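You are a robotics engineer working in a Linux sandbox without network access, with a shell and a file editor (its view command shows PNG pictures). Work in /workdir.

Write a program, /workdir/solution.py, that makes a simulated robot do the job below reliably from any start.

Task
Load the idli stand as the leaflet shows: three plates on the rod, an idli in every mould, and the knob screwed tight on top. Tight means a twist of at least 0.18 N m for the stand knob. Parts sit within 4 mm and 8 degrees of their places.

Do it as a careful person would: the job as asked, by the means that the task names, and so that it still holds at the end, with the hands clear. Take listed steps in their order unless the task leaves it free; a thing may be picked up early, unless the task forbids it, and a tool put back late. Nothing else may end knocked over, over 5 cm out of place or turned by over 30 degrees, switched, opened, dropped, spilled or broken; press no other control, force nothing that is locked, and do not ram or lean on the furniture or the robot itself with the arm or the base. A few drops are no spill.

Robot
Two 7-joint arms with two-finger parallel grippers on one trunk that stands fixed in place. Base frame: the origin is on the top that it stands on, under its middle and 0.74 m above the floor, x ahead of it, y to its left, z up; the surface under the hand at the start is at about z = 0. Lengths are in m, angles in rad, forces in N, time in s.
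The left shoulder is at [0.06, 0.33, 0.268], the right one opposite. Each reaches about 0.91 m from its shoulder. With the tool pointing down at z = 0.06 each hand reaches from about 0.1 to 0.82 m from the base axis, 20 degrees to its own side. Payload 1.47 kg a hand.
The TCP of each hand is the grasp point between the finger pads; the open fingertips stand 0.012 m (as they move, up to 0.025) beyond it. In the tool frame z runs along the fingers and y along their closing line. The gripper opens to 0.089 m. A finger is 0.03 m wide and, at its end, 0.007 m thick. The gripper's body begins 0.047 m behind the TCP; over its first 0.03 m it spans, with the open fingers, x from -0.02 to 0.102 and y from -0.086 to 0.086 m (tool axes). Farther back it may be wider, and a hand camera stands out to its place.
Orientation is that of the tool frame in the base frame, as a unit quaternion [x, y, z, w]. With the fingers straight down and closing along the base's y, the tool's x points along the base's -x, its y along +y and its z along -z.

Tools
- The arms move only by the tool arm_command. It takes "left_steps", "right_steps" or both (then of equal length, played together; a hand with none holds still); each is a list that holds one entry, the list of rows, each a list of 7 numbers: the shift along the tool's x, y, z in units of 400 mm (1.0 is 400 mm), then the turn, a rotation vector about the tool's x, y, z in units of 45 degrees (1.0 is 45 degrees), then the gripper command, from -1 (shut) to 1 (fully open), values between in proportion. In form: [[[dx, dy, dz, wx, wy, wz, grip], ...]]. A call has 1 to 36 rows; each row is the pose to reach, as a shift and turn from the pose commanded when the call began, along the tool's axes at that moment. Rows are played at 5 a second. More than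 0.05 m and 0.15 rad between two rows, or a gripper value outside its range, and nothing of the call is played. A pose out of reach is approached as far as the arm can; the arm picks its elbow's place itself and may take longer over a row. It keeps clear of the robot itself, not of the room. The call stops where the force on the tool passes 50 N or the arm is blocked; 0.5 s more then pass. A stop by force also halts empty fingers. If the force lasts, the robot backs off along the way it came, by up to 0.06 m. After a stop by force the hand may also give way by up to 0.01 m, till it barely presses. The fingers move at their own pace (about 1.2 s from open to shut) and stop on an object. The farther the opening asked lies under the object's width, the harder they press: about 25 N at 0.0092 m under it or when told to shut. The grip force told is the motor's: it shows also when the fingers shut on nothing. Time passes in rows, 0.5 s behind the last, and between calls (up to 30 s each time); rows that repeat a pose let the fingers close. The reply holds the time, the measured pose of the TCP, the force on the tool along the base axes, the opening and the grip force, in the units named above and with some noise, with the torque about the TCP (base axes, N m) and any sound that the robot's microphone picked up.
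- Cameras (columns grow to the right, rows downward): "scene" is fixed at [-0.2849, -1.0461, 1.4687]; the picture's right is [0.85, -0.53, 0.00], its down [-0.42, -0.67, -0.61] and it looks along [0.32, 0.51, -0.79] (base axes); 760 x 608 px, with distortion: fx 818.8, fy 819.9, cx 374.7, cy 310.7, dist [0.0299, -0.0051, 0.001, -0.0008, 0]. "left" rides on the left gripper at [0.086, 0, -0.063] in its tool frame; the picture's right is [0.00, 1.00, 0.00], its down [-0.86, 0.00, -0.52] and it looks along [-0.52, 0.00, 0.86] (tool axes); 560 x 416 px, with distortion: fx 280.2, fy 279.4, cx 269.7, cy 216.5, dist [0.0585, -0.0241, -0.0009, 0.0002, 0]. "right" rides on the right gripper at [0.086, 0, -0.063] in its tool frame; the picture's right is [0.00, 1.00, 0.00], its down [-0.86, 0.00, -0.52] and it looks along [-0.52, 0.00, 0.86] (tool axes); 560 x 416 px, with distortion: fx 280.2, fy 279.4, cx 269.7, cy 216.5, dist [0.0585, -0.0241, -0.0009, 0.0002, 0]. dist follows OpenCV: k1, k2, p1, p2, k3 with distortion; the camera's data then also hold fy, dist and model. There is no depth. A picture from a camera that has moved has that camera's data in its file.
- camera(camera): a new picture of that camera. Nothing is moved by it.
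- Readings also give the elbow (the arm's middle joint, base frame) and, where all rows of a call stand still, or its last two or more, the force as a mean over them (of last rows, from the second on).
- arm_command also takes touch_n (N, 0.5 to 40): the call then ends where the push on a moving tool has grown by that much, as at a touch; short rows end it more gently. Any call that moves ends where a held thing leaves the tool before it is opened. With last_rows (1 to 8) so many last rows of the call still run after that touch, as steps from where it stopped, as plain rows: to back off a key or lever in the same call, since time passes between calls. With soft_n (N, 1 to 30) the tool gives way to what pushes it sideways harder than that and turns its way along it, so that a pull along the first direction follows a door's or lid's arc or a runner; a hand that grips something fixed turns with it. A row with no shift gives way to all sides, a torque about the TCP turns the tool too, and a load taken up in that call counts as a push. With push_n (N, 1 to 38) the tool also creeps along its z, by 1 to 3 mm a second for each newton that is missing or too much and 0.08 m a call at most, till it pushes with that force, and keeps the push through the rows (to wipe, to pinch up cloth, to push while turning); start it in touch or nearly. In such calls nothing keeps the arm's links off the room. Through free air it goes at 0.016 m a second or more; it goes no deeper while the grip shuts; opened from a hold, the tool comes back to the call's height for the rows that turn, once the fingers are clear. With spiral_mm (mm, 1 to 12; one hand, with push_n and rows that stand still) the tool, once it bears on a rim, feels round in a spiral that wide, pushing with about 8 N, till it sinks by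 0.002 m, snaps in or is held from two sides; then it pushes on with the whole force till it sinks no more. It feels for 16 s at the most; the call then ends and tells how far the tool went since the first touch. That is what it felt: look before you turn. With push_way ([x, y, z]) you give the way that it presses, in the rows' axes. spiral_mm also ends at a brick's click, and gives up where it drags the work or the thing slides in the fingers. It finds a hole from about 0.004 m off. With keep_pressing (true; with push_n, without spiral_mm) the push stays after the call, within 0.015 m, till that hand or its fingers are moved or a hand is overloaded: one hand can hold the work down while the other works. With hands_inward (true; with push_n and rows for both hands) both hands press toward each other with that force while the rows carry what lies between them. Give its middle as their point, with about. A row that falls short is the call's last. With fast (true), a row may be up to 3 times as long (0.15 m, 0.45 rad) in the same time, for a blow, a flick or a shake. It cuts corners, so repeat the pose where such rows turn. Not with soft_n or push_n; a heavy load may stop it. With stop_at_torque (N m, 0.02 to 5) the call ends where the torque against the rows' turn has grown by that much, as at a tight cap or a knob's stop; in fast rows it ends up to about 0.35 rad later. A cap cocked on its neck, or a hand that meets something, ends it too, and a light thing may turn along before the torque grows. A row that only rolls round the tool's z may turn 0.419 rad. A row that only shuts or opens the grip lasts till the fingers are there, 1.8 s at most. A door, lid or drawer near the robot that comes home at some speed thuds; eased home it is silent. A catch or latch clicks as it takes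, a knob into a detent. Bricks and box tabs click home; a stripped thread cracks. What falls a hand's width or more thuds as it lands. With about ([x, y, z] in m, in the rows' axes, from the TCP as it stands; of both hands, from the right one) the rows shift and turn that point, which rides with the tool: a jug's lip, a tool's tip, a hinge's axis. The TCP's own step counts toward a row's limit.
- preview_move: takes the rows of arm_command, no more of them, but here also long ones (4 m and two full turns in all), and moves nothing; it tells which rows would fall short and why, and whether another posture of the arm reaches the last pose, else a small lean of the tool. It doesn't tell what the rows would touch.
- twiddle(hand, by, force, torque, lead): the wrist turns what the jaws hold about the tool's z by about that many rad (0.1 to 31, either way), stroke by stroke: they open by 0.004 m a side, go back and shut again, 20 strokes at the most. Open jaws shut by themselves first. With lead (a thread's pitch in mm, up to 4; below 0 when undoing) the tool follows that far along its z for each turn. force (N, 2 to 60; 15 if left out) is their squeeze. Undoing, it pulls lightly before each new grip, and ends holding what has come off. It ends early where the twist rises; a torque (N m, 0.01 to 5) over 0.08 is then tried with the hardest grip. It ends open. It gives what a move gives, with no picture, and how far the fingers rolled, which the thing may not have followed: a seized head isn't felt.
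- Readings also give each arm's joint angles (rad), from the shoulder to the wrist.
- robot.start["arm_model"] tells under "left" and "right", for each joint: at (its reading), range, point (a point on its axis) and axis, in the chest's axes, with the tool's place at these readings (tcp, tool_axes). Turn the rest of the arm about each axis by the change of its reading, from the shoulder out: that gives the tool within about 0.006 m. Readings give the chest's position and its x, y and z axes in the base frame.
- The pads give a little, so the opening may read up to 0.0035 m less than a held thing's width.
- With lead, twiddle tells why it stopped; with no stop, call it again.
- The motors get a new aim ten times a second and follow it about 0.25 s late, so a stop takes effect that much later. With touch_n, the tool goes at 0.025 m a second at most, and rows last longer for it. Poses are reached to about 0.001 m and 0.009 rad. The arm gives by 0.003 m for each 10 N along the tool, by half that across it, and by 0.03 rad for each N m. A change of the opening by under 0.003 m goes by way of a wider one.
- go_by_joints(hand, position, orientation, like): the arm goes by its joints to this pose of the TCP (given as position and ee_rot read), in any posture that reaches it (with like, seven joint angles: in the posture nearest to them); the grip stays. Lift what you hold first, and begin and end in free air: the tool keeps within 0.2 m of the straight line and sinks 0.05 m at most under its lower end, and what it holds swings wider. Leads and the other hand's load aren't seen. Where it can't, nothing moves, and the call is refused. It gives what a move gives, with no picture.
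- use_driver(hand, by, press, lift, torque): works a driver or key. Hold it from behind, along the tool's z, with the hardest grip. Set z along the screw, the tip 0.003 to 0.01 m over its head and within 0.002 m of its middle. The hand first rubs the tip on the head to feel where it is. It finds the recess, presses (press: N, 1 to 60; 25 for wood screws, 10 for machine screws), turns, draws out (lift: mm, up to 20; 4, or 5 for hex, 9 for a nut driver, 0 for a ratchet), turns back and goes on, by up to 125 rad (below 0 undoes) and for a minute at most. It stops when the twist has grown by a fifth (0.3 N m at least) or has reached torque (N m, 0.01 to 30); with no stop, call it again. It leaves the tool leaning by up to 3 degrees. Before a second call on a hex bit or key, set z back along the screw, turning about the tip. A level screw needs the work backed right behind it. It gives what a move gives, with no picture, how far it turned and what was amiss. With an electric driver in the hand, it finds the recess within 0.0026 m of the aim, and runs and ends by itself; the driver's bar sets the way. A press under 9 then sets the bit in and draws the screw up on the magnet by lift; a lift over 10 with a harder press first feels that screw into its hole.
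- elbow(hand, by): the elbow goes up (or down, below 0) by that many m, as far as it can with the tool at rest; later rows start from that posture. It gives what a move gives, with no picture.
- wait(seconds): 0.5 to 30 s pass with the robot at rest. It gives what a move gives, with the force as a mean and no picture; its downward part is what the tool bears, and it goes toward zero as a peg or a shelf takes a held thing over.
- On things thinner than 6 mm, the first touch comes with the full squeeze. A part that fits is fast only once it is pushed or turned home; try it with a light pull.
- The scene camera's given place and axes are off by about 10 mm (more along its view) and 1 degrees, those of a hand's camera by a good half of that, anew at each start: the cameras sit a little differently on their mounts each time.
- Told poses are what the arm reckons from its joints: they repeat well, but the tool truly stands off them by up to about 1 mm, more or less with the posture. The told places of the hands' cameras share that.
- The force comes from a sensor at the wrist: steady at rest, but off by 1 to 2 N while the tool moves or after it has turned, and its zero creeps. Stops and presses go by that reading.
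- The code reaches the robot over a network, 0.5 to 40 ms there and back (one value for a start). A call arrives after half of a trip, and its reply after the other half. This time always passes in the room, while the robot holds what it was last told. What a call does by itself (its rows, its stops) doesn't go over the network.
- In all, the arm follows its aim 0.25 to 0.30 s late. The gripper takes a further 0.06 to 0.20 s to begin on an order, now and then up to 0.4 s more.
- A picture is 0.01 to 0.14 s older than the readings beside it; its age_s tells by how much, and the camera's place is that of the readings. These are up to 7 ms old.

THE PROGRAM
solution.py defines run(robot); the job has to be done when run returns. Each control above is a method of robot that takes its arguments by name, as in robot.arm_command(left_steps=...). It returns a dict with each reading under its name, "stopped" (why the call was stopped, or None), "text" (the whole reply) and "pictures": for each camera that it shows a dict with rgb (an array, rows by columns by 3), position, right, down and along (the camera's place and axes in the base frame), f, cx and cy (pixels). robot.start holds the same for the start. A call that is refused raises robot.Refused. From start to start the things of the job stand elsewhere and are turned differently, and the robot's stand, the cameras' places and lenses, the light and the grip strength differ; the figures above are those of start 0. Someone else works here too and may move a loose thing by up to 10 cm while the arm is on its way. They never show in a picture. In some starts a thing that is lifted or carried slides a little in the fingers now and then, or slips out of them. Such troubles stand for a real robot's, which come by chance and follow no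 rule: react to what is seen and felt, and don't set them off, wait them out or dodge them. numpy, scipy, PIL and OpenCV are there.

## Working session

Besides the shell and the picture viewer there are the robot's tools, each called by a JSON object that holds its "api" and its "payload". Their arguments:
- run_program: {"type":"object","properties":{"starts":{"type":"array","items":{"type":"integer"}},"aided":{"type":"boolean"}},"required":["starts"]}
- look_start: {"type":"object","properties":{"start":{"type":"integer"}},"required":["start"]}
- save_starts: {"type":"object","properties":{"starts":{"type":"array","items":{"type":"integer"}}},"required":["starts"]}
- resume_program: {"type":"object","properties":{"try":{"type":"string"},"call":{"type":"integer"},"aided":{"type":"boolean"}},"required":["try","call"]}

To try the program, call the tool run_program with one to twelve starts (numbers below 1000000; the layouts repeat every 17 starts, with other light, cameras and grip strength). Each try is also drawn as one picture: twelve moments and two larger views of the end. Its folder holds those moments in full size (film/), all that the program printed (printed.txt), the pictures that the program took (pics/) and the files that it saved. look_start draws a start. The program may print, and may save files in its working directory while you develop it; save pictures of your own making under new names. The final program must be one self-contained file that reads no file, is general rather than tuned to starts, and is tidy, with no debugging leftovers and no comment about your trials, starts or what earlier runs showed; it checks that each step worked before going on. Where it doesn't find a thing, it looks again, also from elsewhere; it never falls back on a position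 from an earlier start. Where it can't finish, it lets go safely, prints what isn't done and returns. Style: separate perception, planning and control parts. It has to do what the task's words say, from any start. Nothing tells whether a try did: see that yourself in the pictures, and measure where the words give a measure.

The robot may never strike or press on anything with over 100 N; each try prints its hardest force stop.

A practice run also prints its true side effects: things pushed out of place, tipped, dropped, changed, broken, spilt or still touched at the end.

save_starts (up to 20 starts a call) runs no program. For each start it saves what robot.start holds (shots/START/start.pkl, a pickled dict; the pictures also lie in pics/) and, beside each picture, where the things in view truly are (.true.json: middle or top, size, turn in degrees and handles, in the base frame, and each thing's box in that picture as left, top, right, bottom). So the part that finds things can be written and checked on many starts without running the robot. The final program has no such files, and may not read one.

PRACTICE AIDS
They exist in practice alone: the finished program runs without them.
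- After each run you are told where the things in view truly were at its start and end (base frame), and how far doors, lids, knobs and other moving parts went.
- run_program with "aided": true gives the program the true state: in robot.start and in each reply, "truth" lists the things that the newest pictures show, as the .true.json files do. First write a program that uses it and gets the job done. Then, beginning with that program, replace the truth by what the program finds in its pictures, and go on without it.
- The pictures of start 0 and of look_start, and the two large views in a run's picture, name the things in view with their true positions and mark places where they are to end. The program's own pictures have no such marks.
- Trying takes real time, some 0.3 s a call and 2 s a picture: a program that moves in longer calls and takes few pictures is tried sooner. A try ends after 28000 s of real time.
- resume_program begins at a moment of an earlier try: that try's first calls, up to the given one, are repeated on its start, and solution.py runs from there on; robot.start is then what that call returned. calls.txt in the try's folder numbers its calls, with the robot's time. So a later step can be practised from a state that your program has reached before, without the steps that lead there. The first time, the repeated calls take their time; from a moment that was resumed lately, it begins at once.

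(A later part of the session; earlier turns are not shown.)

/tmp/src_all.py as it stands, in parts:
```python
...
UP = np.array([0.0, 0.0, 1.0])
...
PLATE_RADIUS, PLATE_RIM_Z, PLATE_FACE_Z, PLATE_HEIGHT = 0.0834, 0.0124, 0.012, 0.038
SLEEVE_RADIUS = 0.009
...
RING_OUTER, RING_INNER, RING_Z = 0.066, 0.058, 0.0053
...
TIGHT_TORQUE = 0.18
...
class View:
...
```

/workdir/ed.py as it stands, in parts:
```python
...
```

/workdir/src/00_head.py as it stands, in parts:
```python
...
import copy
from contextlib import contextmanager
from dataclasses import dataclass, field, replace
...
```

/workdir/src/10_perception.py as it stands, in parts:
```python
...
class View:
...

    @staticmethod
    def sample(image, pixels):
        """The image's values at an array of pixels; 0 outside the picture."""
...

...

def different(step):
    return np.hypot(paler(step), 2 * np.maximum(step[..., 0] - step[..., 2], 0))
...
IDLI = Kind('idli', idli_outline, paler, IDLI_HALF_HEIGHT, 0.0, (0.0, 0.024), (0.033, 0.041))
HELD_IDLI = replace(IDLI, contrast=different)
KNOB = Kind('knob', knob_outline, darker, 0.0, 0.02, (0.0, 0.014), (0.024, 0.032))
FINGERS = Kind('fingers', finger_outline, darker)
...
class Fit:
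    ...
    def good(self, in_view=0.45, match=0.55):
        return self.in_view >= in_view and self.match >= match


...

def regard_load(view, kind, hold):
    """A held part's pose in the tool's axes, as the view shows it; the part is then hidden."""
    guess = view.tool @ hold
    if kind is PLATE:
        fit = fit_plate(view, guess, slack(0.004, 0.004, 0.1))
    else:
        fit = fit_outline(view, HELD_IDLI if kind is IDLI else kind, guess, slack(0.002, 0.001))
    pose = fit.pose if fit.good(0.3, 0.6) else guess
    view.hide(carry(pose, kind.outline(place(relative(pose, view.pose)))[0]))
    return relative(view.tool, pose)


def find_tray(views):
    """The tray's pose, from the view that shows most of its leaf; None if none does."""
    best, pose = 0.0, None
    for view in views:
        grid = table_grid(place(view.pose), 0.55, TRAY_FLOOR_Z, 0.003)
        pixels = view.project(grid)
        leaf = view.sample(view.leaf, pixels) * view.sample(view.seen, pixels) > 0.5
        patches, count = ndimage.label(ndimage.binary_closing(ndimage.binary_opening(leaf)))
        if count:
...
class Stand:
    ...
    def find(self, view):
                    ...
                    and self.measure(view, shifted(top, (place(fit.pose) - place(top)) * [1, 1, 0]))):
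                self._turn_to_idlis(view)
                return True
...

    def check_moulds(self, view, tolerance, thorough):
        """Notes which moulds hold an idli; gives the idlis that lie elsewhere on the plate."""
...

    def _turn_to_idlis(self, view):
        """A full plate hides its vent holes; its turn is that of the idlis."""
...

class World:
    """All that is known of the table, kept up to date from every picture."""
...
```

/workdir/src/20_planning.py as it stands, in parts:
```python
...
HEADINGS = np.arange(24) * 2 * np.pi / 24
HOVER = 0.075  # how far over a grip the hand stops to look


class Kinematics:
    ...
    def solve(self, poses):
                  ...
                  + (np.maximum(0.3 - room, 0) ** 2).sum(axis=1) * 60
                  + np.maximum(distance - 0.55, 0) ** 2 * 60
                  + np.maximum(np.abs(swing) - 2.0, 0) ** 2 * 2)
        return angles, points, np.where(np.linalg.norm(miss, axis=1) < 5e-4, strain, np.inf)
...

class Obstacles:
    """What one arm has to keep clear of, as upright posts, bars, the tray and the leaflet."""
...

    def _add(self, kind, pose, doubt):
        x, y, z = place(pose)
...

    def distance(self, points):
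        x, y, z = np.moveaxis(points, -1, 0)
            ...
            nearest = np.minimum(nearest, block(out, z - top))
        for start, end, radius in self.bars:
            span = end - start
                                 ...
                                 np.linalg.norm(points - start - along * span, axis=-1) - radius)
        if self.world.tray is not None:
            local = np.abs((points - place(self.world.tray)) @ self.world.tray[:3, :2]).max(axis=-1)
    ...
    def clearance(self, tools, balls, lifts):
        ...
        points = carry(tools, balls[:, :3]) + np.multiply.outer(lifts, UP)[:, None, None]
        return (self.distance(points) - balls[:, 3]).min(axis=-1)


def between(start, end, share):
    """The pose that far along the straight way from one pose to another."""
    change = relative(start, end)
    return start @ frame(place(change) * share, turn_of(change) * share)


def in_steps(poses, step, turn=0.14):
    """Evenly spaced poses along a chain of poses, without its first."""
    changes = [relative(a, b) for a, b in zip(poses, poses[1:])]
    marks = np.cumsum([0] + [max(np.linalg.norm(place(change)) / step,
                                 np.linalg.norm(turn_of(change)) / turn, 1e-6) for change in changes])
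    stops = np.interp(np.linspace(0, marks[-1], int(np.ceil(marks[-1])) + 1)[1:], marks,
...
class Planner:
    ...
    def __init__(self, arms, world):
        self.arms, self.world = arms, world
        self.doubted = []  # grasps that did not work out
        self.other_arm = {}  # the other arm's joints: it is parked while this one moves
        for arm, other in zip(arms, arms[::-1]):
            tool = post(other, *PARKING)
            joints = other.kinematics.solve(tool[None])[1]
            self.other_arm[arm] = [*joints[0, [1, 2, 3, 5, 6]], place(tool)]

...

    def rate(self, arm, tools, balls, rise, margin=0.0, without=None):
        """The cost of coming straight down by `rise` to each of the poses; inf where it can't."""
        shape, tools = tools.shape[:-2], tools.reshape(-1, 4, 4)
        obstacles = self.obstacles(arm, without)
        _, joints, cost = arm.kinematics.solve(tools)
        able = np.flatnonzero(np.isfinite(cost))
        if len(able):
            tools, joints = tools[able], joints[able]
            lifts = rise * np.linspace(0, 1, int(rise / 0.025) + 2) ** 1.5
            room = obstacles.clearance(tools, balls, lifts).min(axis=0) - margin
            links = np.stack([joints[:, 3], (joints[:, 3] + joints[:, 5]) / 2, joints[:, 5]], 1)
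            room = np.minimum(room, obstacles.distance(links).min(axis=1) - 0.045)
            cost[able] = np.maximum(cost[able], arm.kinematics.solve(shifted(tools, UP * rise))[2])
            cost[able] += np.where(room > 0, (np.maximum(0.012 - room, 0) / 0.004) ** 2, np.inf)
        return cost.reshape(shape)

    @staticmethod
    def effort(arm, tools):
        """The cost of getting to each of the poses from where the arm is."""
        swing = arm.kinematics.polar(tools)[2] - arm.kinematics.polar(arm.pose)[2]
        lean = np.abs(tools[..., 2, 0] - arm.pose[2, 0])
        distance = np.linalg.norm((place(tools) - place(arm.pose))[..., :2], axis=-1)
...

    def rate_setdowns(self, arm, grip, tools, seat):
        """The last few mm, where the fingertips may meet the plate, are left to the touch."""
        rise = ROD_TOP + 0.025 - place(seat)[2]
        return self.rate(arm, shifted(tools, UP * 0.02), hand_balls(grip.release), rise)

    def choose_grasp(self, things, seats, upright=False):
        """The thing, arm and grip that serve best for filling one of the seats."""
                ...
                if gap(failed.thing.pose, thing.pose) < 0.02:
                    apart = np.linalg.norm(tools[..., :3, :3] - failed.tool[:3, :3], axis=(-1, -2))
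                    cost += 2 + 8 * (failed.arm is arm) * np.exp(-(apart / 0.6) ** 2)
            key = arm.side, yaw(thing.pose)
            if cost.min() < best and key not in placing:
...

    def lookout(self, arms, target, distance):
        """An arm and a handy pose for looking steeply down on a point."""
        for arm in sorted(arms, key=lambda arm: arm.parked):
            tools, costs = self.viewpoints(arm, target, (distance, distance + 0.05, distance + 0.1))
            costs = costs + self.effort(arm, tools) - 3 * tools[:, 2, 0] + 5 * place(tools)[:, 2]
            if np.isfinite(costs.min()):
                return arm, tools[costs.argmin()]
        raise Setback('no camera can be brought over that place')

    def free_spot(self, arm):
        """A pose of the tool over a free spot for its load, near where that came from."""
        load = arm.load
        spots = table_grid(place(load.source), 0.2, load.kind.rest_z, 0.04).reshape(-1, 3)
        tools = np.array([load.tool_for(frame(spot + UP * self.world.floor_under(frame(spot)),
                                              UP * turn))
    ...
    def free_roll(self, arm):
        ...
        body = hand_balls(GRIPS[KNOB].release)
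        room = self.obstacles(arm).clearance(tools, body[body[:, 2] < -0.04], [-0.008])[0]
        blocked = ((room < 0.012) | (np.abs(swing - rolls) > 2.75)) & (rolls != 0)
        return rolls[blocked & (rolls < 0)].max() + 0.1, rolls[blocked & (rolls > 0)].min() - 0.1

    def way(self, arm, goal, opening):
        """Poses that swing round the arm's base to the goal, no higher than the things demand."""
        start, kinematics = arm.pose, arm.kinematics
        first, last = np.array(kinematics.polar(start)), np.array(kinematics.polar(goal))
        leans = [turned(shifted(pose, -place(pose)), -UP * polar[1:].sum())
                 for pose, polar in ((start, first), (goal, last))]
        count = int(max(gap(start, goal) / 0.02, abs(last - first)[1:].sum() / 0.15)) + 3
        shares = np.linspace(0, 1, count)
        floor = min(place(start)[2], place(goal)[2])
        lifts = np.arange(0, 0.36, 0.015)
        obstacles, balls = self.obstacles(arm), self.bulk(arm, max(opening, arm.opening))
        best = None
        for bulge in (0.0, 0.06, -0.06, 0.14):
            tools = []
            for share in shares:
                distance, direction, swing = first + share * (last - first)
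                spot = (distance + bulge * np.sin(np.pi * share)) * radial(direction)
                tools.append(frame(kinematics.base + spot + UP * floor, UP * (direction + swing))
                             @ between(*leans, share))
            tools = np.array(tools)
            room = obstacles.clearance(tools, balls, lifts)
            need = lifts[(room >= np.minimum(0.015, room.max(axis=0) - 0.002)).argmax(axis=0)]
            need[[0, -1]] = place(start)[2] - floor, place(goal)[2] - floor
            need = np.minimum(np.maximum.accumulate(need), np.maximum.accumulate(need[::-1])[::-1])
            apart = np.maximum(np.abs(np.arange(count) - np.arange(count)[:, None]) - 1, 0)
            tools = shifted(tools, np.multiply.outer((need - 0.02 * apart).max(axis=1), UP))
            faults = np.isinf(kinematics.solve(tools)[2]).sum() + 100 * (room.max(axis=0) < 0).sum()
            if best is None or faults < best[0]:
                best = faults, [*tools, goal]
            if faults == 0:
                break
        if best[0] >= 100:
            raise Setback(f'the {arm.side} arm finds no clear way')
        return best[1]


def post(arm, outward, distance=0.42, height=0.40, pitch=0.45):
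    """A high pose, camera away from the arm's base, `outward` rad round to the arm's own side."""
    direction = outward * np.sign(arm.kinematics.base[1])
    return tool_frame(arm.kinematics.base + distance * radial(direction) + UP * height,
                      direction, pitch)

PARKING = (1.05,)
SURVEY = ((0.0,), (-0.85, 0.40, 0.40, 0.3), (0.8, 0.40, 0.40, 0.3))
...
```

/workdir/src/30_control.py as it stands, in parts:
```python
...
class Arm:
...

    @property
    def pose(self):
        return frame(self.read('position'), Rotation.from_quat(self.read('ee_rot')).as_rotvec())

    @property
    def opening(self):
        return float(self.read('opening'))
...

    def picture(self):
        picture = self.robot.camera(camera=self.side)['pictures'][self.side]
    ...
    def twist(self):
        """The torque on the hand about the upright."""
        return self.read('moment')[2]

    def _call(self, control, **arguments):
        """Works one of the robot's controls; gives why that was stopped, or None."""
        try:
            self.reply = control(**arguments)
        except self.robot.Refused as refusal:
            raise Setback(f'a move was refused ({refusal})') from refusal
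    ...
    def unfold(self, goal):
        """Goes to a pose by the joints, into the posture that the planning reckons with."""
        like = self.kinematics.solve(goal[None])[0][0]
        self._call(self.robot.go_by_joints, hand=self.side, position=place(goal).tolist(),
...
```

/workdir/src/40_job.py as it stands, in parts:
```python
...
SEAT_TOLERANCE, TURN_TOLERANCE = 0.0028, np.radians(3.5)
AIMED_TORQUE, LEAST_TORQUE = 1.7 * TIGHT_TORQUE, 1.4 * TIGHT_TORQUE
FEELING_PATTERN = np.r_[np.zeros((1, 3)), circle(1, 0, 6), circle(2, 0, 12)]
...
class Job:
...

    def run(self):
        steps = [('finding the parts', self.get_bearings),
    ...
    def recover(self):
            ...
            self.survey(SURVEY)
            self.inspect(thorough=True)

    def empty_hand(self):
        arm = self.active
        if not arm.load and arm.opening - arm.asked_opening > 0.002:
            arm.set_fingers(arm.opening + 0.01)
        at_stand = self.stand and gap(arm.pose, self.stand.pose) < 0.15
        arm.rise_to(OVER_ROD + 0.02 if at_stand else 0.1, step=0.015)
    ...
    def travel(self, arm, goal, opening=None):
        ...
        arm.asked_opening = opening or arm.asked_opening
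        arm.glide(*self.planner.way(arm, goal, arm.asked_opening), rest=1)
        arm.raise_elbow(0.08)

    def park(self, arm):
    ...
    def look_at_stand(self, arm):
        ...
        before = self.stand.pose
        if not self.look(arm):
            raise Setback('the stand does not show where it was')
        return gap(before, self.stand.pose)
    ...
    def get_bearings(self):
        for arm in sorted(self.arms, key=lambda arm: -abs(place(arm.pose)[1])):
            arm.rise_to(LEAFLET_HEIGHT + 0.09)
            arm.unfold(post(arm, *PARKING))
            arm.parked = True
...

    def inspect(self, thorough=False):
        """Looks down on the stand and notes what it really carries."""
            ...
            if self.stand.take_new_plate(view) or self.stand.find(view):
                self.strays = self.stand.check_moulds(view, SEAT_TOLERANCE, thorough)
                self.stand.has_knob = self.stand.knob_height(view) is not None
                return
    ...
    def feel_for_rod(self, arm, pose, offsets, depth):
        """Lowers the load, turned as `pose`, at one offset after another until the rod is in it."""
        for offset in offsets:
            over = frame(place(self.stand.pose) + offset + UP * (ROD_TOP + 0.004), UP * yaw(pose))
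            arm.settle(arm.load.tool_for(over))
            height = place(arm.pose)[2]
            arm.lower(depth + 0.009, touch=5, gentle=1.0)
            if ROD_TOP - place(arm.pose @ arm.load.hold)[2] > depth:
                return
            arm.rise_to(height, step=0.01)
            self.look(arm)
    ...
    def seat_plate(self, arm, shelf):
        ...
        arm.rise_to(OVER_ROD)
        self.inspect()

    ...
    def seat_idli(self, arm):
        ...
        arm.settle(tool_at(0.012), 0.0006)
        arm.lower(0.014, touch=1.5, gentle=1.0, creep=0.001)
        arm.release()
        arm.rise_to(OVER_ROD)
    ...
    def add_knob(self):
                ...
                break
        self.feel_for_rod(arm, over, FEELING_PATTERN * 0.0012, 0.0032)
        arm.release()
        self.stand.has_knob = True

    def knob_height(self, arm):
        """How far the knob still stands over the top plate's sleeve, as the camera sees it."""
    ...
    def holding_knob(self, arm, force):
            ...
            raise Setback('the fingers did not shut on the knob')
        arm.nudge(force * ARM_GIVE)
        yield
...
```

```bash
cd /workdir && cat > /tmp/e.py <<'E'
from ed import *
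# ---------------- perception
sub(P,'''def different(step):''','''def creamier(step):
    return 4 * (step[..., 1] - step[..., 2])


def different(step):''')
sub(P,'''HELD_IDLI = replace(IDLI, contrast=different)
''','''IDLI_ON_STEEL = replace(IDLI, contrast=creamier)
HELD_IDLI = replace(IDLI, contrast=different)
''')
sub(P,'''        return self.in_view >= in_view and self.match >= match
''','''        return self.in_view >= in_view and self.match >= match * (0.6 if len(self.vents[0]) else 1)
''')
cut(P,'def regard_load(','def find_tray(','''def regard_load(view, kind, hold):
    """A held part's pose in the tool's axes, as the view shows it; the part is then hidden."""
    guess = view.tool @ hold
    if kind is PLATE:
        pads = carry(guess, [UP * GRIPS[PLATE].height])[0]
        for tip in sorted(np.linspace(-1, 1, 15), key=abs):
            fit = fit_plate(view, turned(guess, tip * view.tool[:3, 1], pads),
                            slack(0.004, 0.004, 0.1))
            if fit.good(0.3, 0.6):
                break
        else:
            raise Setback('the plate does not show in the hand')
    else:
        fit = fit_outline(view, HELD_IDLI if kind is IDLI else kind, guess, slack(0.002, 0.001))
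    pose = fit.pose if fit.good(0.3, 0.6) else guess
    view.hide(carry(pose, kind.outline(place(relative(pose, view.pose)))[0]))
    return relative(view.tool, pose)


''')
cut(P,'    def check_moulds(','    def knob_height(','''    def idlis_in(self, view):
        """The poses of the idlis that show on the top plate, in its moulds or beside them."""
        found = []
        lying = np.r_[circle(0.04, 0, 9), circle(0.065, 0, 15)] + UP * (PLATE_FACE_Z + 0.009)
        for points, height, search in ((SEATS, 0.0005, 0.005), (lying, 0.004, 0.018)):
            for point in carry(self.top @ self.sag, points):
                if all(gap(frame(point), known) > 1.5 * IDLI_RADIUS for known in found):
                    fit = fit_outline(view, IDLI_ON_STEEL, frame(point), slack(0.02, height), search)
                    if fit.good(0.5, 0.65) and all(gap(fit.pose, known) > IDLI_RADIUS
                                                   for known in found):
                        found.append(fit.pose)
        return found

    def check_moulds(self, view, tolerance):
        """Notes which moulds hold an idli; gives the idlis that lie elsewhere on the plate."""
        if not self.turns:
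            return []
        self.filled -= {vent // 6 for vent in match_vents(view, self.top @ self.sag)[1][0]}
        strays = []
        for pose in self.idlis_in(view):
            offset, mould = min((gap(pose, self.seat(k)), k) for k in range(len(SEATS)))
            if offset < tolerance:
                self.filled.add(mould)
            else:
                strays.append(Thing(IDLI, pose, view))
                if offset < IDLI_RADIUS:
                    self.filled.discard(mould)
        return strays

''')
cut(P,'    def _turn_to_idlis(','class World:','''    def turn_to_idlis(self, view):
        """A full plate hides its vent holes; if it has been turned, its idlis show by how much."""
        idlis = self.idlis_in(view) if len(self.filled) == len(SEATS) else []
        if len(idlis) > 1:
            x, y, _ = np.transpose([place(relative(self.top, pose)) for pose in idlis])
            spin = np.angle(np.exp(3j * np.arctan2(y, x)).sum()) / 3
            if abs(spin) > np.radians(2):
                self.pose = turned(self.pose, UP * spin)


''')
sub(P,'self._turn_to_idlis(view)','self.turn_to_idlis(view)')

# ---------------- planning
sub(L,'''                  + np.maximum(distance - 0.55, 0) ** 2 * 60
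''','''                  + np.maximum(0.4 - angles[:, 5], 0) ** 2 * 60  # a straight wrist may flip
                  + np.maximum(distance - 0.55, 0) ** 2 * 60
''')
cut(L,'class Obstacles:','    def _add(self','''def bar_distance(points, bars):
    """The distance from each point to the nearest of some round bars."""
    starts, ends, radii = map(np.array, zip(*bars))
    spans, offsets = ends - starts, points[..., None, :] - starts
    along = np.clip((offsets * spans).sum(-1) / (spans * spans).sum(-1), 0, 1)
    return (np.linalg.norm(offsets - along[..., None] * spans, axis=-1) - radii).min(axis=-1)


class Obstacles:
    """What one arm has to keep clear of: the things as upright posts, the robot as bars."""

    def __init__(self, world, base, parked_arm, without=None):
        self.world = world
        self.posts = [(0, 0, 0.055, 0.09), (0.04, 0, 0.045, 0.11), (-0.07, 0, 0.045, 0.11),
                      (*base[:2], 0.068, 0.02)]
        self.other_arm = [(a, b, 0.068) for a, b in zip(parked_arm, parked_arm[1:])]
        self.mast = (UP * 0.11, np.array([-0.17, 0, 1.0]), 0.03)
        self.column = (base, base + UP * 0.3, 0.06)
        for thing in world.things:
            if thing is not without:
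                self._add(thing.kind, thing.pose, thing.doubt)
        if world.stand:
            self._add_stand(world.stand, face=without is not world.stand)

''')
cut(L,'    def _add(self','    def distance(','''    def _add(self, kind, pose, doubt, widest=np.inf):
        x, y, z = place(pose)
        steps = {PLATE: [(PLATE_RADIUS, PLATE_RIM_Z), (SLEEVE_RADIUS, PLATE_HEIGHT)],
                 FOOT: [(RING_OUTER, RING_Z), (0.011, HUB_HEIGHT), (ROD_RADIUS, ROD_TOP)],
                 IDLI: [(IDLI_RADIUS, 0.006), (0.02, IDLI_HALF_HEIGHT)],
                 KNOB: [(KNOB_RADIUS, KNOB_HEIGHT)]}[kind]
        self.posts += [(x, y, radius + doubt, z + top) for radius, top in steps if radius <= widest]

    def _add_stand(self, stand, face):
        self._add(FOOT, stand.pose, stand.doubt)
        if stand.turns:
            self._add(PLATE, stand.top, stand.doubt, PLATE_RADIUS if face else SLEEVE_RADIUS)
        for mould in stand.filled:
            self._add(IDLI, stand.seat(mould), stand.doubt)
        if stand.has_knob:
            self._add(KNOB, shifted(stand.pose, UP * (STACK_TOP + 0.006)), stand.doubt)

''')
cut(L,'        for start, end, radius in self.bars:','        if self.world.tray is not None:','')
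sub(L,'''        return (self.distance(points) - balls[:, 3]).min(axis=-1)
''','''        return (self.distance(points) - balls[:, 3]).min(axis=-1)

    def arm_room(self, tools, balls, joints):
        """The room that the forearm has, and that the balls have to the robot itself."""
        forearm = np.linspace(joints[:, 3], joints[:, 5], 3, axis=1)
        hand = hand_balls(FULL_OPENING)
        rooms = (self.distance(forearm) - 0.045,
                 bar_distance(forearm, [self.mast]) - 0.045,
                 bar_distance(forearm, self.other_arm) - 0.045 - ARMS_APART,
                 bar_distance(carry(tools, hand[:, :3]), self.other_arm) - hand[:, 3] - ARMS_APART,
                 bar_distance(carry(tools, balls[:, :3]), [self.mast, self.column, *self.other_arm])
                 - balls[:, 3])
        return np.concatenate(rooms, axis=1).min(axis=1)
''')
sub(L,'''HOVER = 0.075  # how far over a grip the hand stops to look
''','''HOVER = 0.075  # how far over a grip the hand stops to look
ARMS_APART = 0.068  # the robot brings its arms no nearer to each other
''')
sub(L,'''        self.doubted = []  # grasps that did not work out
''','''        self.doubted = []  # grasps that did not work out
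        self.unreached = {arm: [] for arm in arms}  # poses that an arm fell short of
''')
sub(L,'''[*joints[0, [1, 2, 3, 5, 6]], place(tool)]''','''[other.kinematics.base, *joints[0, [1, 2, 3, 5, 6]], place(tool)]''')
cut(L,'    def rate(self','    @staticmethod\n    def effort','''    def rate(self, arm, tools, balls, rise, margin=0.0, without=None):
        """The cost of coming straight down by `rise` to each of the poses; inf where it can't."""
        shape, tools = tools.shape[:-2], tools.reshape(-1, 4, 4)
        obstacles = self.obstacles(arm, without)
        _, joints, cost = arm.kinematics.solve(tools)
        able = np.flatnonzero(np.isfinite(cost))
        if len(able):
            tools, tops = tools[able], shifted(tools[able], UP * rise)
            _, top_joints, top_cost = arm.kinematics.solve(tops)
            lifts = rise * np.linspace(0, 1, int(rise / 0.02) + 2) ** 1.5
            room = np.min([*obstacles.clearance(tools, balls, lifts),
                           obstacles.arm_room(tools, balls, joints[able]),
                           obstacles.arm_room(tops, balls, top_joints)], axis=0) - margin
            cost[able] = np.maximum(cost[able], top_cost)
            cost[able] += np.where(room > 0, (np.maximum(0.012 - room, 0) / 0.004) ** 2, np.inf)
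            for pose in self.unreached[arm]:
                near = np.linalg.norm((place(tools) - place(pose))[:, :2], axis=1) < 0.06
                cost[able] += 10 * near * likeness(tools, pose)
        return cost.reshape(shape)

''')
sub(L,'''def between(start, end, share):''','''def likeness(tools, tool):
    """1 for each of the poses that is turned as `tool` is, and less the more it differs."""
    return np.exp(-((tools[..., :3, :3] - tool[:3, :3]) ** 2).sum(axis=(-1, -2)) / 0.36)


def between(start, end, share):''')
cut(L,'''                    apart = np.linalg.norm(tools[..., :3, :3] - failed''','''            key = arm.side''','''                    cost += 2 + 8 * (failed.arm is arm) * likeness(tools, failed.tool)
''')
cut(L,'    def rate_setdowns(','    def choose_grasp(','''    def rate_setdowns(self, arm, grip, tools, seat):
        """As rate, at the stand, where the fingertips may touch the top plate's face."""
        rise = ROD_TOP + 0.04 - place(seat)[2]
        return self.rate(arm, tools, hand_balls(grip.release), rise, without=self.world.stand)

''')
cut(L,'    def lookout(','    def free_spot(','''    def lookout(self, arms, target, distance):
        """An arm and a handy pose for looking steeply down on a point."""
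        best, choice = np.inf, None
        for arm in sorted(arms, key=lambda arm: arm.parked):
            if best > 5:
                tools, costs = self.viewpoints(arm, target, distance + np.array([0, 0.05, 0.1]))
                costs += self.effort(arm, tools) - 3 * tools[:, 2, 0] + 5 * place(tools)[:, 2]
                if costs.min() < best:
                    best, choice = costs.min(), (arm, tools[costs.argmin()])
        if choice is None:
            raise Setback('no camera can be brought over that place')
        return choice

''')
sub(L,'''        room = self.obstacles(arm).clearance(tools, body[body[:, 2] < -0.04], [-0.008])[0]
''','''        obstacles, joints = self.obstacles(arm), arm.kinematics.solve(arm.pose[None])[1]
        room = np.minimum(obstacles.clearance(tools, body[body[:, 2] < -0.04], [-0.008])[0],
                          obstacles.arm_room(tools, body, joints.repeat(len(tools), axis=0)))
''')
cut(L,'    def way(','def post(','''    def way(self, arm, goal, opening):
        """Poses that swing round the arm's base to the goal, no higher than the things demand."""
        obstacles, balls = self.obstacles(arm), self.bulk(arm, max(opening, arm.opening))
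        best, choice = np.inf, None
        for timing, bulge in product((1.0, 0.4, 2.5), (0.0, 0.06, -0.06, 0.14, -0.12)):
            tools = lifted(arc(arm.kinematics, arm.pose, goal, bulge, timing), balls, obstacles)
            _, joints, strain = arm.kinematics.solve(tools)
            room = np.minimum(obstacles.arm_room(tools, balls, joints),
                              obstacles.clearance(tools, balls, [0.0])[0] + 0.005)
            cramp = np.maximum(min(0.015, room[0], room[-1]) - room, 0)
            faults = 100 * cramp.sum() + np.clip(strain - max(4, strain[0], strain[-1]), 0, 20).sum() / 20
            if faults < best and room.min() > min(0.003, room[0], room[-1]) - 0.003:
                best, choice = faults, [*tools, goal]
            if best < 0.2:
                break
        if choice is None:
            raise Setback(f'the {arm.side} arm finds no clear way')
        return choice


def arc(kinematics, start, goal, bulge, timing):
    """Poses on a bow round an arm's base; with a `timing` under 1 the hand turns early."""
    first, last = np.array(kinematics.polar(start)), np.array(kinematics.polar(goal))
    leans = [turned(shifted(pose, -place(pose)), -UP * polar[1:].sum())
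             for pose, polar in ((start, first), (goal, last))]
    count = int(max(gap(start, goal) / 0.02, abs(last - first)[1:].sum() / 0.15)) + 3
    tools = []
    for progress in np.linspace(0, 1, count if timing == 1 else 2 * count):
        share, turn_share = progress ** max(1 / timing, 1), progress ** max(timing, 1)
        distance, direction, swing = first + (last - first) * [share, share, turn_share]
        spot = (distance + bulge * np.sin(np.pi * share)) * radial(direction)
        height = np.interp(share, [0, 1], [place(start)[2], place(goal)[2]])
        tools.append(frame(kinematics.base + spot + UP * height, UP * (direction + swing))
                     @ between(*leans, turn_share))
    return np.array(tools)


def lifted(tools, balls, obstacles):
    """A chain of poses at the heights that clear the things, rising and sinking only once."""
    heights = place(tools)[:, 2] - place(tools)[:, 2].min()
    tools, lifts = shifted(tools, -np.outer(heights, UP)), np.arange(0, 0.36, 0.015)
    room = obstacles.clearance(tools, balls, lifts)
    need = lifts[(room >= np.minimum(0.015, room.max(axis=0) - 0.002)).argmax(axis=0)]
    need[[0, -1]] = heights[[0, -1]]
    need = np.minimum(np.maximum.accumulate(need), np.maximum.accumulate(need[::-1])[::-1])
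    apart = np.abs(np.subtract.outer(np.arange(len(tools)), np.arange(len(tools))))
    return shifted(tools, np.outer((need - 0.02 * np.maximum(apart - 1, 0)).max(axis=1), UP))


''')
sub(L,'PARKING = (1.05,)','PARKING = (1.05, 0.45, 0.38, 0.05)')

# ---------------- control
sub(C,'''    def picture(self):''','''    @property
    def flipped(self):
        """Whether the wrist has gone over into a posture that the planning doesn't reckon with."""
        return np.abs(self.angles - self.kinematics.solve(self.pose[None])[0][0])[4:].max() > 1.8

    def picture(self):''')
sub(C,'''        return self.read('moment')[2]
''','''        return self.read('moment')[2]

    @property
    def push(self):
        """The upward force on the hand."""
        return self.read('contact_force')[2]
''')
# ---------------- job
sub(J,'AIMED_TORQUE, LEAST_TORQUE = 1.7 * TIGHT_TORQUE, 1.4 * TIGHT_TORQUE','AIMED_TORQUE, LEAST_TORQUE = 1.55 * TIGHT_TORQUE, 1.25 * TIGHT_TORQUE')
sub(J,'self.inspect(thorough=True)','self.inspect()')
sub(J,'def inspect(self, thorough=False):','def inspect(self):')
sub(J,'''                self.strays = self.stand.check_moulds(view, SEAT_TOLERANCE, thorough)
''','''                self.stand.turn_to_idlis(view)
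                self.strays = self.stand.check_moulds(view, SEAT_TOLERANCE)
''')
sub(J,'''        if not arm.load and arm.opening - arm.asked_opening > 0.002:
            arm.set_fingers(arm.opening + 0.01)
''','''        if not arm.load and arm.asked_opening in [grip.squeeze for grip in GRIPS.values()]:
            arm.set_fingers(max(arm.opening + 0.012, GRIPS[PLATE].release))
''')
sub(J,'''        arm.glide(*self.planner.way(arm, goal, arm.asked_opening), rest=1)
        arm.raise_elbow(0.08)
''','''        if arm.flipped:
            arm.unfold(post(arm, 0.0))
        self.planner.unreached[arm].append(goal)
        arm.glide(*self.planner.way(arm, goal, arm.asked_opening), rest=1)
        self.planner.unreached[arm].pop()
        arm.raise_elbow(0.08)
''')
sub(J,'''            arm.rise_to(LEAFLET_HEIGHT + 0.09)
''','')
sub(C,'''        """Goes to a pose by the joints, into the posture that the planning reckons with."""
''','''        """Goes to a high pose by the joints, into the posture that the planning reckons with."""
        self.rise_to(LEAFLET_HEIGHT + 0.09)
''')
sub(J,'''        self.look(arm)
        arm.lower(HOVER + 0.004''','''        with suppress(Setback):
            self.look(arm)
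        arm.lower(HOVER + 0.004''')
sub(H,'import contextmanager','import contextmanager, suppress')
sub(J,'''        arm.lower(0.014, touch=1.5, gentle=1.0, creep=0.001)
        arm.release()''','''        if not arm.lower(0.016, touch=1.5, gentle=1.0, creep=0.001):
            raise Setback('the mould is not under the idli')
        arm.release()''')
sub(J,'''            arm.lower(depth + 0.009, touch=5, gentle=1.0)
            if ROD_TOP - place(arm.pose @ arm.load.hold)[2] > depth:
                return
''','''            touched = arm.lower(depth + 0.012, touch=5, gentle=1.0)
            if ROD_TOP - place(arm.pose @ arm.load.hold)[2] > depth:
                return touched
''')
sub(J,'''        """Lowers the load, turned as `pose`, at one offset after another until the rod is in it."""''','''        """Lowers the load, turned as `pose`, at one offset after another until the rod is in it.

        Tells whether it has come to bear on something there.
        """''')
sub(J,'''        self.feel_for_rod(arm, over, FEELING_PATTERN * 0.0012, 0.0032)
''','''        if not self.feel_for_rod(arm, over, FEELING_PATTERN * 0.0012, 0.0032):
            raise Setback('the rod is not under the knob')
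''')
cut(J,'''        arm.nudge(force * ARM_GIVE)''','def run(','''        unloaded = arm.push
        arm.nudge(force * ARM_GIVE)
        yield
        arm.nudge(min(unloaded - arm.push, 0) * ARM_GIVE)
        arm.set_fingers(grip.release)

    def tighten(self, arm):
        """Turns on in small steps until the wrist feels the aimed torque; gives what it felt."""
        with self.holding_knob(arm, 16):
            twists, held = [arm.twist], -np.inf
            while len(twists) < 16 and held - twists[0] < AIMED_TORQUE:
                arm.screw(0.06, 0.03)
                twists.append(arm.twist)
                held = max(held, min(twists[-2:]))
        return held - max(twists[0], arm.twist)


''')
E
PYTHONPATH=. python3 /tmp/e.py && python3 build.py dev && (python3 t_plan.py 0 1 2 3 4 5 6 7 8 > /tmp/p1.txt 2>&1 & python3 t_plan.py 9 10 11 12 13 14 15 16 > /tmp/p2.txt 2>&1; wait; cat /tmp/p1.txt /tmp/p2.txt | cut -c1-520)
```

```text
2000 lines
0 15s pL cal[5, 5] iL iR iR pR(p0.5 r68s-95c1.4 m67>r37s-98c0.5) iR iL iL pL iR(p-0.4 r17s5c0.7 m9>r43s3c0.0) iR(p-0.5 r14s2c0.4 m27>r36s-46c0.1) iR(p0.0 r34s-69c0.0 m1>r36s-79c0.0) kR [-2.7  2.7]
1 17s pL cal[5, 5] iL iR iR(p0.0 r38s39c0.0 m8>r24s46c2.1) pR iR(p0.0 r47s36c0.0 m4>r32s36c0.0) iR iR(p0.0 r29s-34c0.1 m4>r24s-41c1.4) pL(p0.5 r42s-122c0.3 m2>r55s-109c0.4) iR iR(p-0.4 r18s1c0.2 m22>r25s15c0.0) iR(p0.4 r24s115c0.3 m6>r28s107c0.2) kR [-2.7  2.7]
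2 17s pL cal[5, 5] iL iL iR pR iR iR(p0.0 r27s-68c0.5 m5>r40s-65c0.0) iR(p0.4 r18s136c1.3 m51>r34s-45c0.8) pL iR(p-0.5 r15s-3c0.1 m16>r44s5c0.0) iR(p-0.5 r13s13c0.7 m12>r36s23c0.0) iR(p0.2 r35s-52c1.1 m5>r38s-64c0.1) kR [-2.7  2.7]
3 14s pL cal[5, 5] iR iR iR(p0.0 r48s-93c0.0 m56>r52s-160c1.3) pR(p0.5 r65s65c1.4 m86>r48s133c0.4) iR iL iL pL iR(p-0.2 r22s3c0.6 m39>r52s5c0.0) iR(p0.0 r45s57c0.0 m5>r46s56c0.0) iR(p0.0 r47s166c2.7 m7>r45s121c0.0) kR [-2.7  2.7]
4 19s pL cal[5, 5] iR iR(p-0.2 r29s32c0.0 m16>r61s-41c0.3) iL(p-0.5 r37s-20c0.0 m20>r20s-73c0.9) pL iL iR(p0.0 r63s44c0.4 m4>r52s19c0.0) iL(p0.2 r48s-50c0.2 m19>r18s151c2.7) pL(p0.5 r46s106c0.5 m2>r22s-86c0.6) iL(p0.0 r45s-84c0.0 m4>r27s-53c0.0) iL(p0.0 r45s-84c0.0 m30>r22s-83c1.5) iL(p-0.4 r60s90c0.5 m31>r20s43c0.1) kL [-2.7  2.7]
5 13s pL cal[5, 5] iL iL iR pR iR iR iR pR(p0.5 r69s58c1.9 m33>r41s128c0.3) iL iR(p0.0 r27s40c0.7 m4>r45s39c0.0) iR kL [-2.7  2.7]
6 13s pL cal[5, 5] iL iL iR pR iR iR iR(p0.2 r33s100c0.2 m6>r40s-127c0.2) pL iR(p-0.4 r16s-3c1.2 m16>r33s16c0.0) iR(p-0.5 r15s-0c0.2 m26>r41s-0c0.0) iR(p0.0 r40s-17c0.0 m1>r36s-71c0.0) kR [-2.7  2.7]
7 12s pR cal[5, 5] iR(p0.2 r41s-122c0.1 m58>r25s-130c0.3) iR(p0.2 r38s-108c0.2 m17>r21s129c1.8) iR(p-0.5 r26s22c0.0 m29>r17s88c4.1) pR iR(p0.0 r42s113c0.0 m52>r25s121c1.1) iR(p0.2 r55s115c0.1 m88>r22s-138c0.8) iR(p0.2 r46s-127c0.2 m16>r17s-134c3.8) pL iR iR(p-0.2 r21s4c1.1 m91>r21s-51c0.3) iR(p-0.5 r16s-16c0.1 m20>r18s-28c0.0) kR [-2.7  2.7]
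8 12s pL cal[5, 5] iL iL iR pR iR iL iR(p0.0 r25s7c1.7 m23>r44s11c0.0) pR(p0.5 r68s68c1.6 m66>r41s119c0.3) iR(p-0.4 r18s5c0.3 m32>r38s20c0.0) iR(p-0.5 r16s4c0.0 m37>r46s1c0.0) iR(p0.0 r42s73c0.0 m2>r39s68c0.0) kR(p0.3 r36s-108c0.4 m11>r41s-121c0.1) [-2.7  2.7]
9 18s pL cal[5, 5] iL iR iR pR iR(p-0.2 r22s-0c0.7 m26>r42s8c0.0) iR(p0.0 r46s-22c0.0 m5>r34s-18c0.0) iR(p0.0 r46s163c1.8 m6>r40s110c0.0) pL iR(p-0.4 r17s22c1.1 m29>r36s34c0.1) iR(p-0.5 r13s6c0.7 m32>r44s-1c0.0) iR(p0.0 r41s-16c0.0 m2>r37s-53c0.0) kR [-2.7  2.7]
10 16s pL cal[5, 5] iL iL iR pL iR iR(p0.2 r33s100c0.2 m6>r35s31c0.1) iR(p0.2 r46s-8c2.0 m7>r42s-83c0.2) pR(p0.5 r55s98c0.5 m2>r41s140c0.5) iR(p0.2 r26s108c0.4 m5>r39s111c0.1) iR(p-0.5 r13s-1c0.8 m37>r46s-3c0.0) iR(p-0.4 r17s9c0.5 m5>r37s-36c0.1) kR [-2.7  2.7]
11 15s pL cal[5, 5] iR iR(p0.2 r55s70c0.2 m25>r47s-19c0.4) iR pL(p0.5 r22s118c0.3 m69>r23s-99c0.4!3) iL iR iL(p0.2 r39s-113c0.2 m15>r18s-154c3.0) pL iL iL(p-0.2 r48s112c0.2 m26>r22s50c0.1) iL(p-0.5 r58s107c0.9 m33>r20s-45c0.1) kL [-2.7  2.7]
12 12s pL cal[5, 5] iR iR iR pR iR iR iR pR(p0.5 r65s-71c1.3 m78>r35s-137c0.4) iR(p-0.4 r16s0c1.2 m57>r31s-2c0.0) iR(p-0.5 r13s-29c1.1 m11>r39s-13c0.0) iR(p0.4 r23s130c0.3 m4>r36s80c0.4) kR [-2.7  2.7]
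13 21s pL cal[5, 5] iL iR iL pL iR iR(p0.0 r31s8c0.0 m4>r41s3c0.0) iR pL(p0.5 r52s112c0.4 m2>r37s130c0.3) iL(p0.0 r49s68c0.0 m4>r36s72c0.0) iL iL(p0.2 r64s-66c0.6 m5>r41s-25c0.0) kL(p0.3 r25s-83c1.3 m8>r36s-11c0.0) [-2.7  2.7]
14 18s pL cal[5, 5] iL iR iR pR iR iR(p0.0 r27s45c0.4 m4>r37s31c0.0) iR pR(p0.5 r64s121c0.8 m68>r33s130c0.3J0.6) iR(p0.0 r38s66c0.0 m3>r36s98c0.0) iR(p-0.5 r15s11c0.2 m17>r29s3c0.0) iR(p-0.4 r19s8c0.1 m4>r35s25c0.0) kR [-2.7  2.7]
15 18s pL cal[5, 5] iL iR iR(p0.2 r46s62c0.3 m11>r46s137c0.3) pL iL iR iR(p0.0 r57s-61c0.0 m4>r37s-31c0.0) pL(p0.5 r48s-129c0.4 m2>r29s-106c0.3) iL iR(p-0.5 r13s-7c0.8 m33>r47s-13c0.0) iR(p-0.2 r21s-2c1.0 m4>r39s35c0.0) kR [-2.7  2.7]
16 13s pL cal[5, 5] iL iL iR pR(p0.5 r54s105c0.5 m73>r40s73c1.0) iR iR iL pL iR(p-0.4 r16s0c1.4 m21>r45s4c0.0) iR(p0.2 r45s-3c2.2 m7>r38s42c0.1) iR(p-0.5 r13s-1c1.0 m24>r38s-45c0.1) kR(p-0.3 r50s-30c0.0 m27>r41s-25c0.0) [-2.7  2.7]
```

```bash
cd /workdir && cat > /tmp/a.py <<'E'
from t12 import *
t0=time.time(); k=0
for name,n,R,v,st in inspections(['016_start102','016_start103','016_start106','016_start109']):
    st.filled=set(R.stand(n).filled) if len(R.stand(n).turns)==len(st.turns) else set(); y=yaw(st.pose); st.turn_to_idlis(v); s=st.check_moulds(v,SEAT_TOLERANCE); k+=1
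    idl=[t for t in R.truth(n,'idli') if abs(t['centre'][2]-place(st.seat(0))[2])<.015 and gap(frame(t['centre']),st.pose)<.09]
    if s or len(idl)!=len(st.filled) or y!=yaw(st.pose): print(name,n,st.filled,len(idl),[min(gap(x.pose,st.seat(m)) for m in range(3)) for x in s],np.degrees(yaw(st.pose)-y))
print(k,time.time()-t0)
R=Run('016_start102'); v=R.view(241); h=R.calls[241]['state']['loads']['right'][1]; t0=time.time()
try: print(np.degrees(tilt(v.tool@regard_load(v,PLATE,h))),time.time()-t0)
except Setback as e: print(e)
E
python3 -c "import sys; sys.path.insert(0,'.'); exec(open('/tmp/a.py').read())"
```

```text
016_start102 323 {0, 1, 2} 3 [] -3.093063463277107
016_start102 393 {0, 2} 3 [0.004173455102402991] 0.0
55 31.673856496810913
51.41254516932492 0.8548998832702637
```

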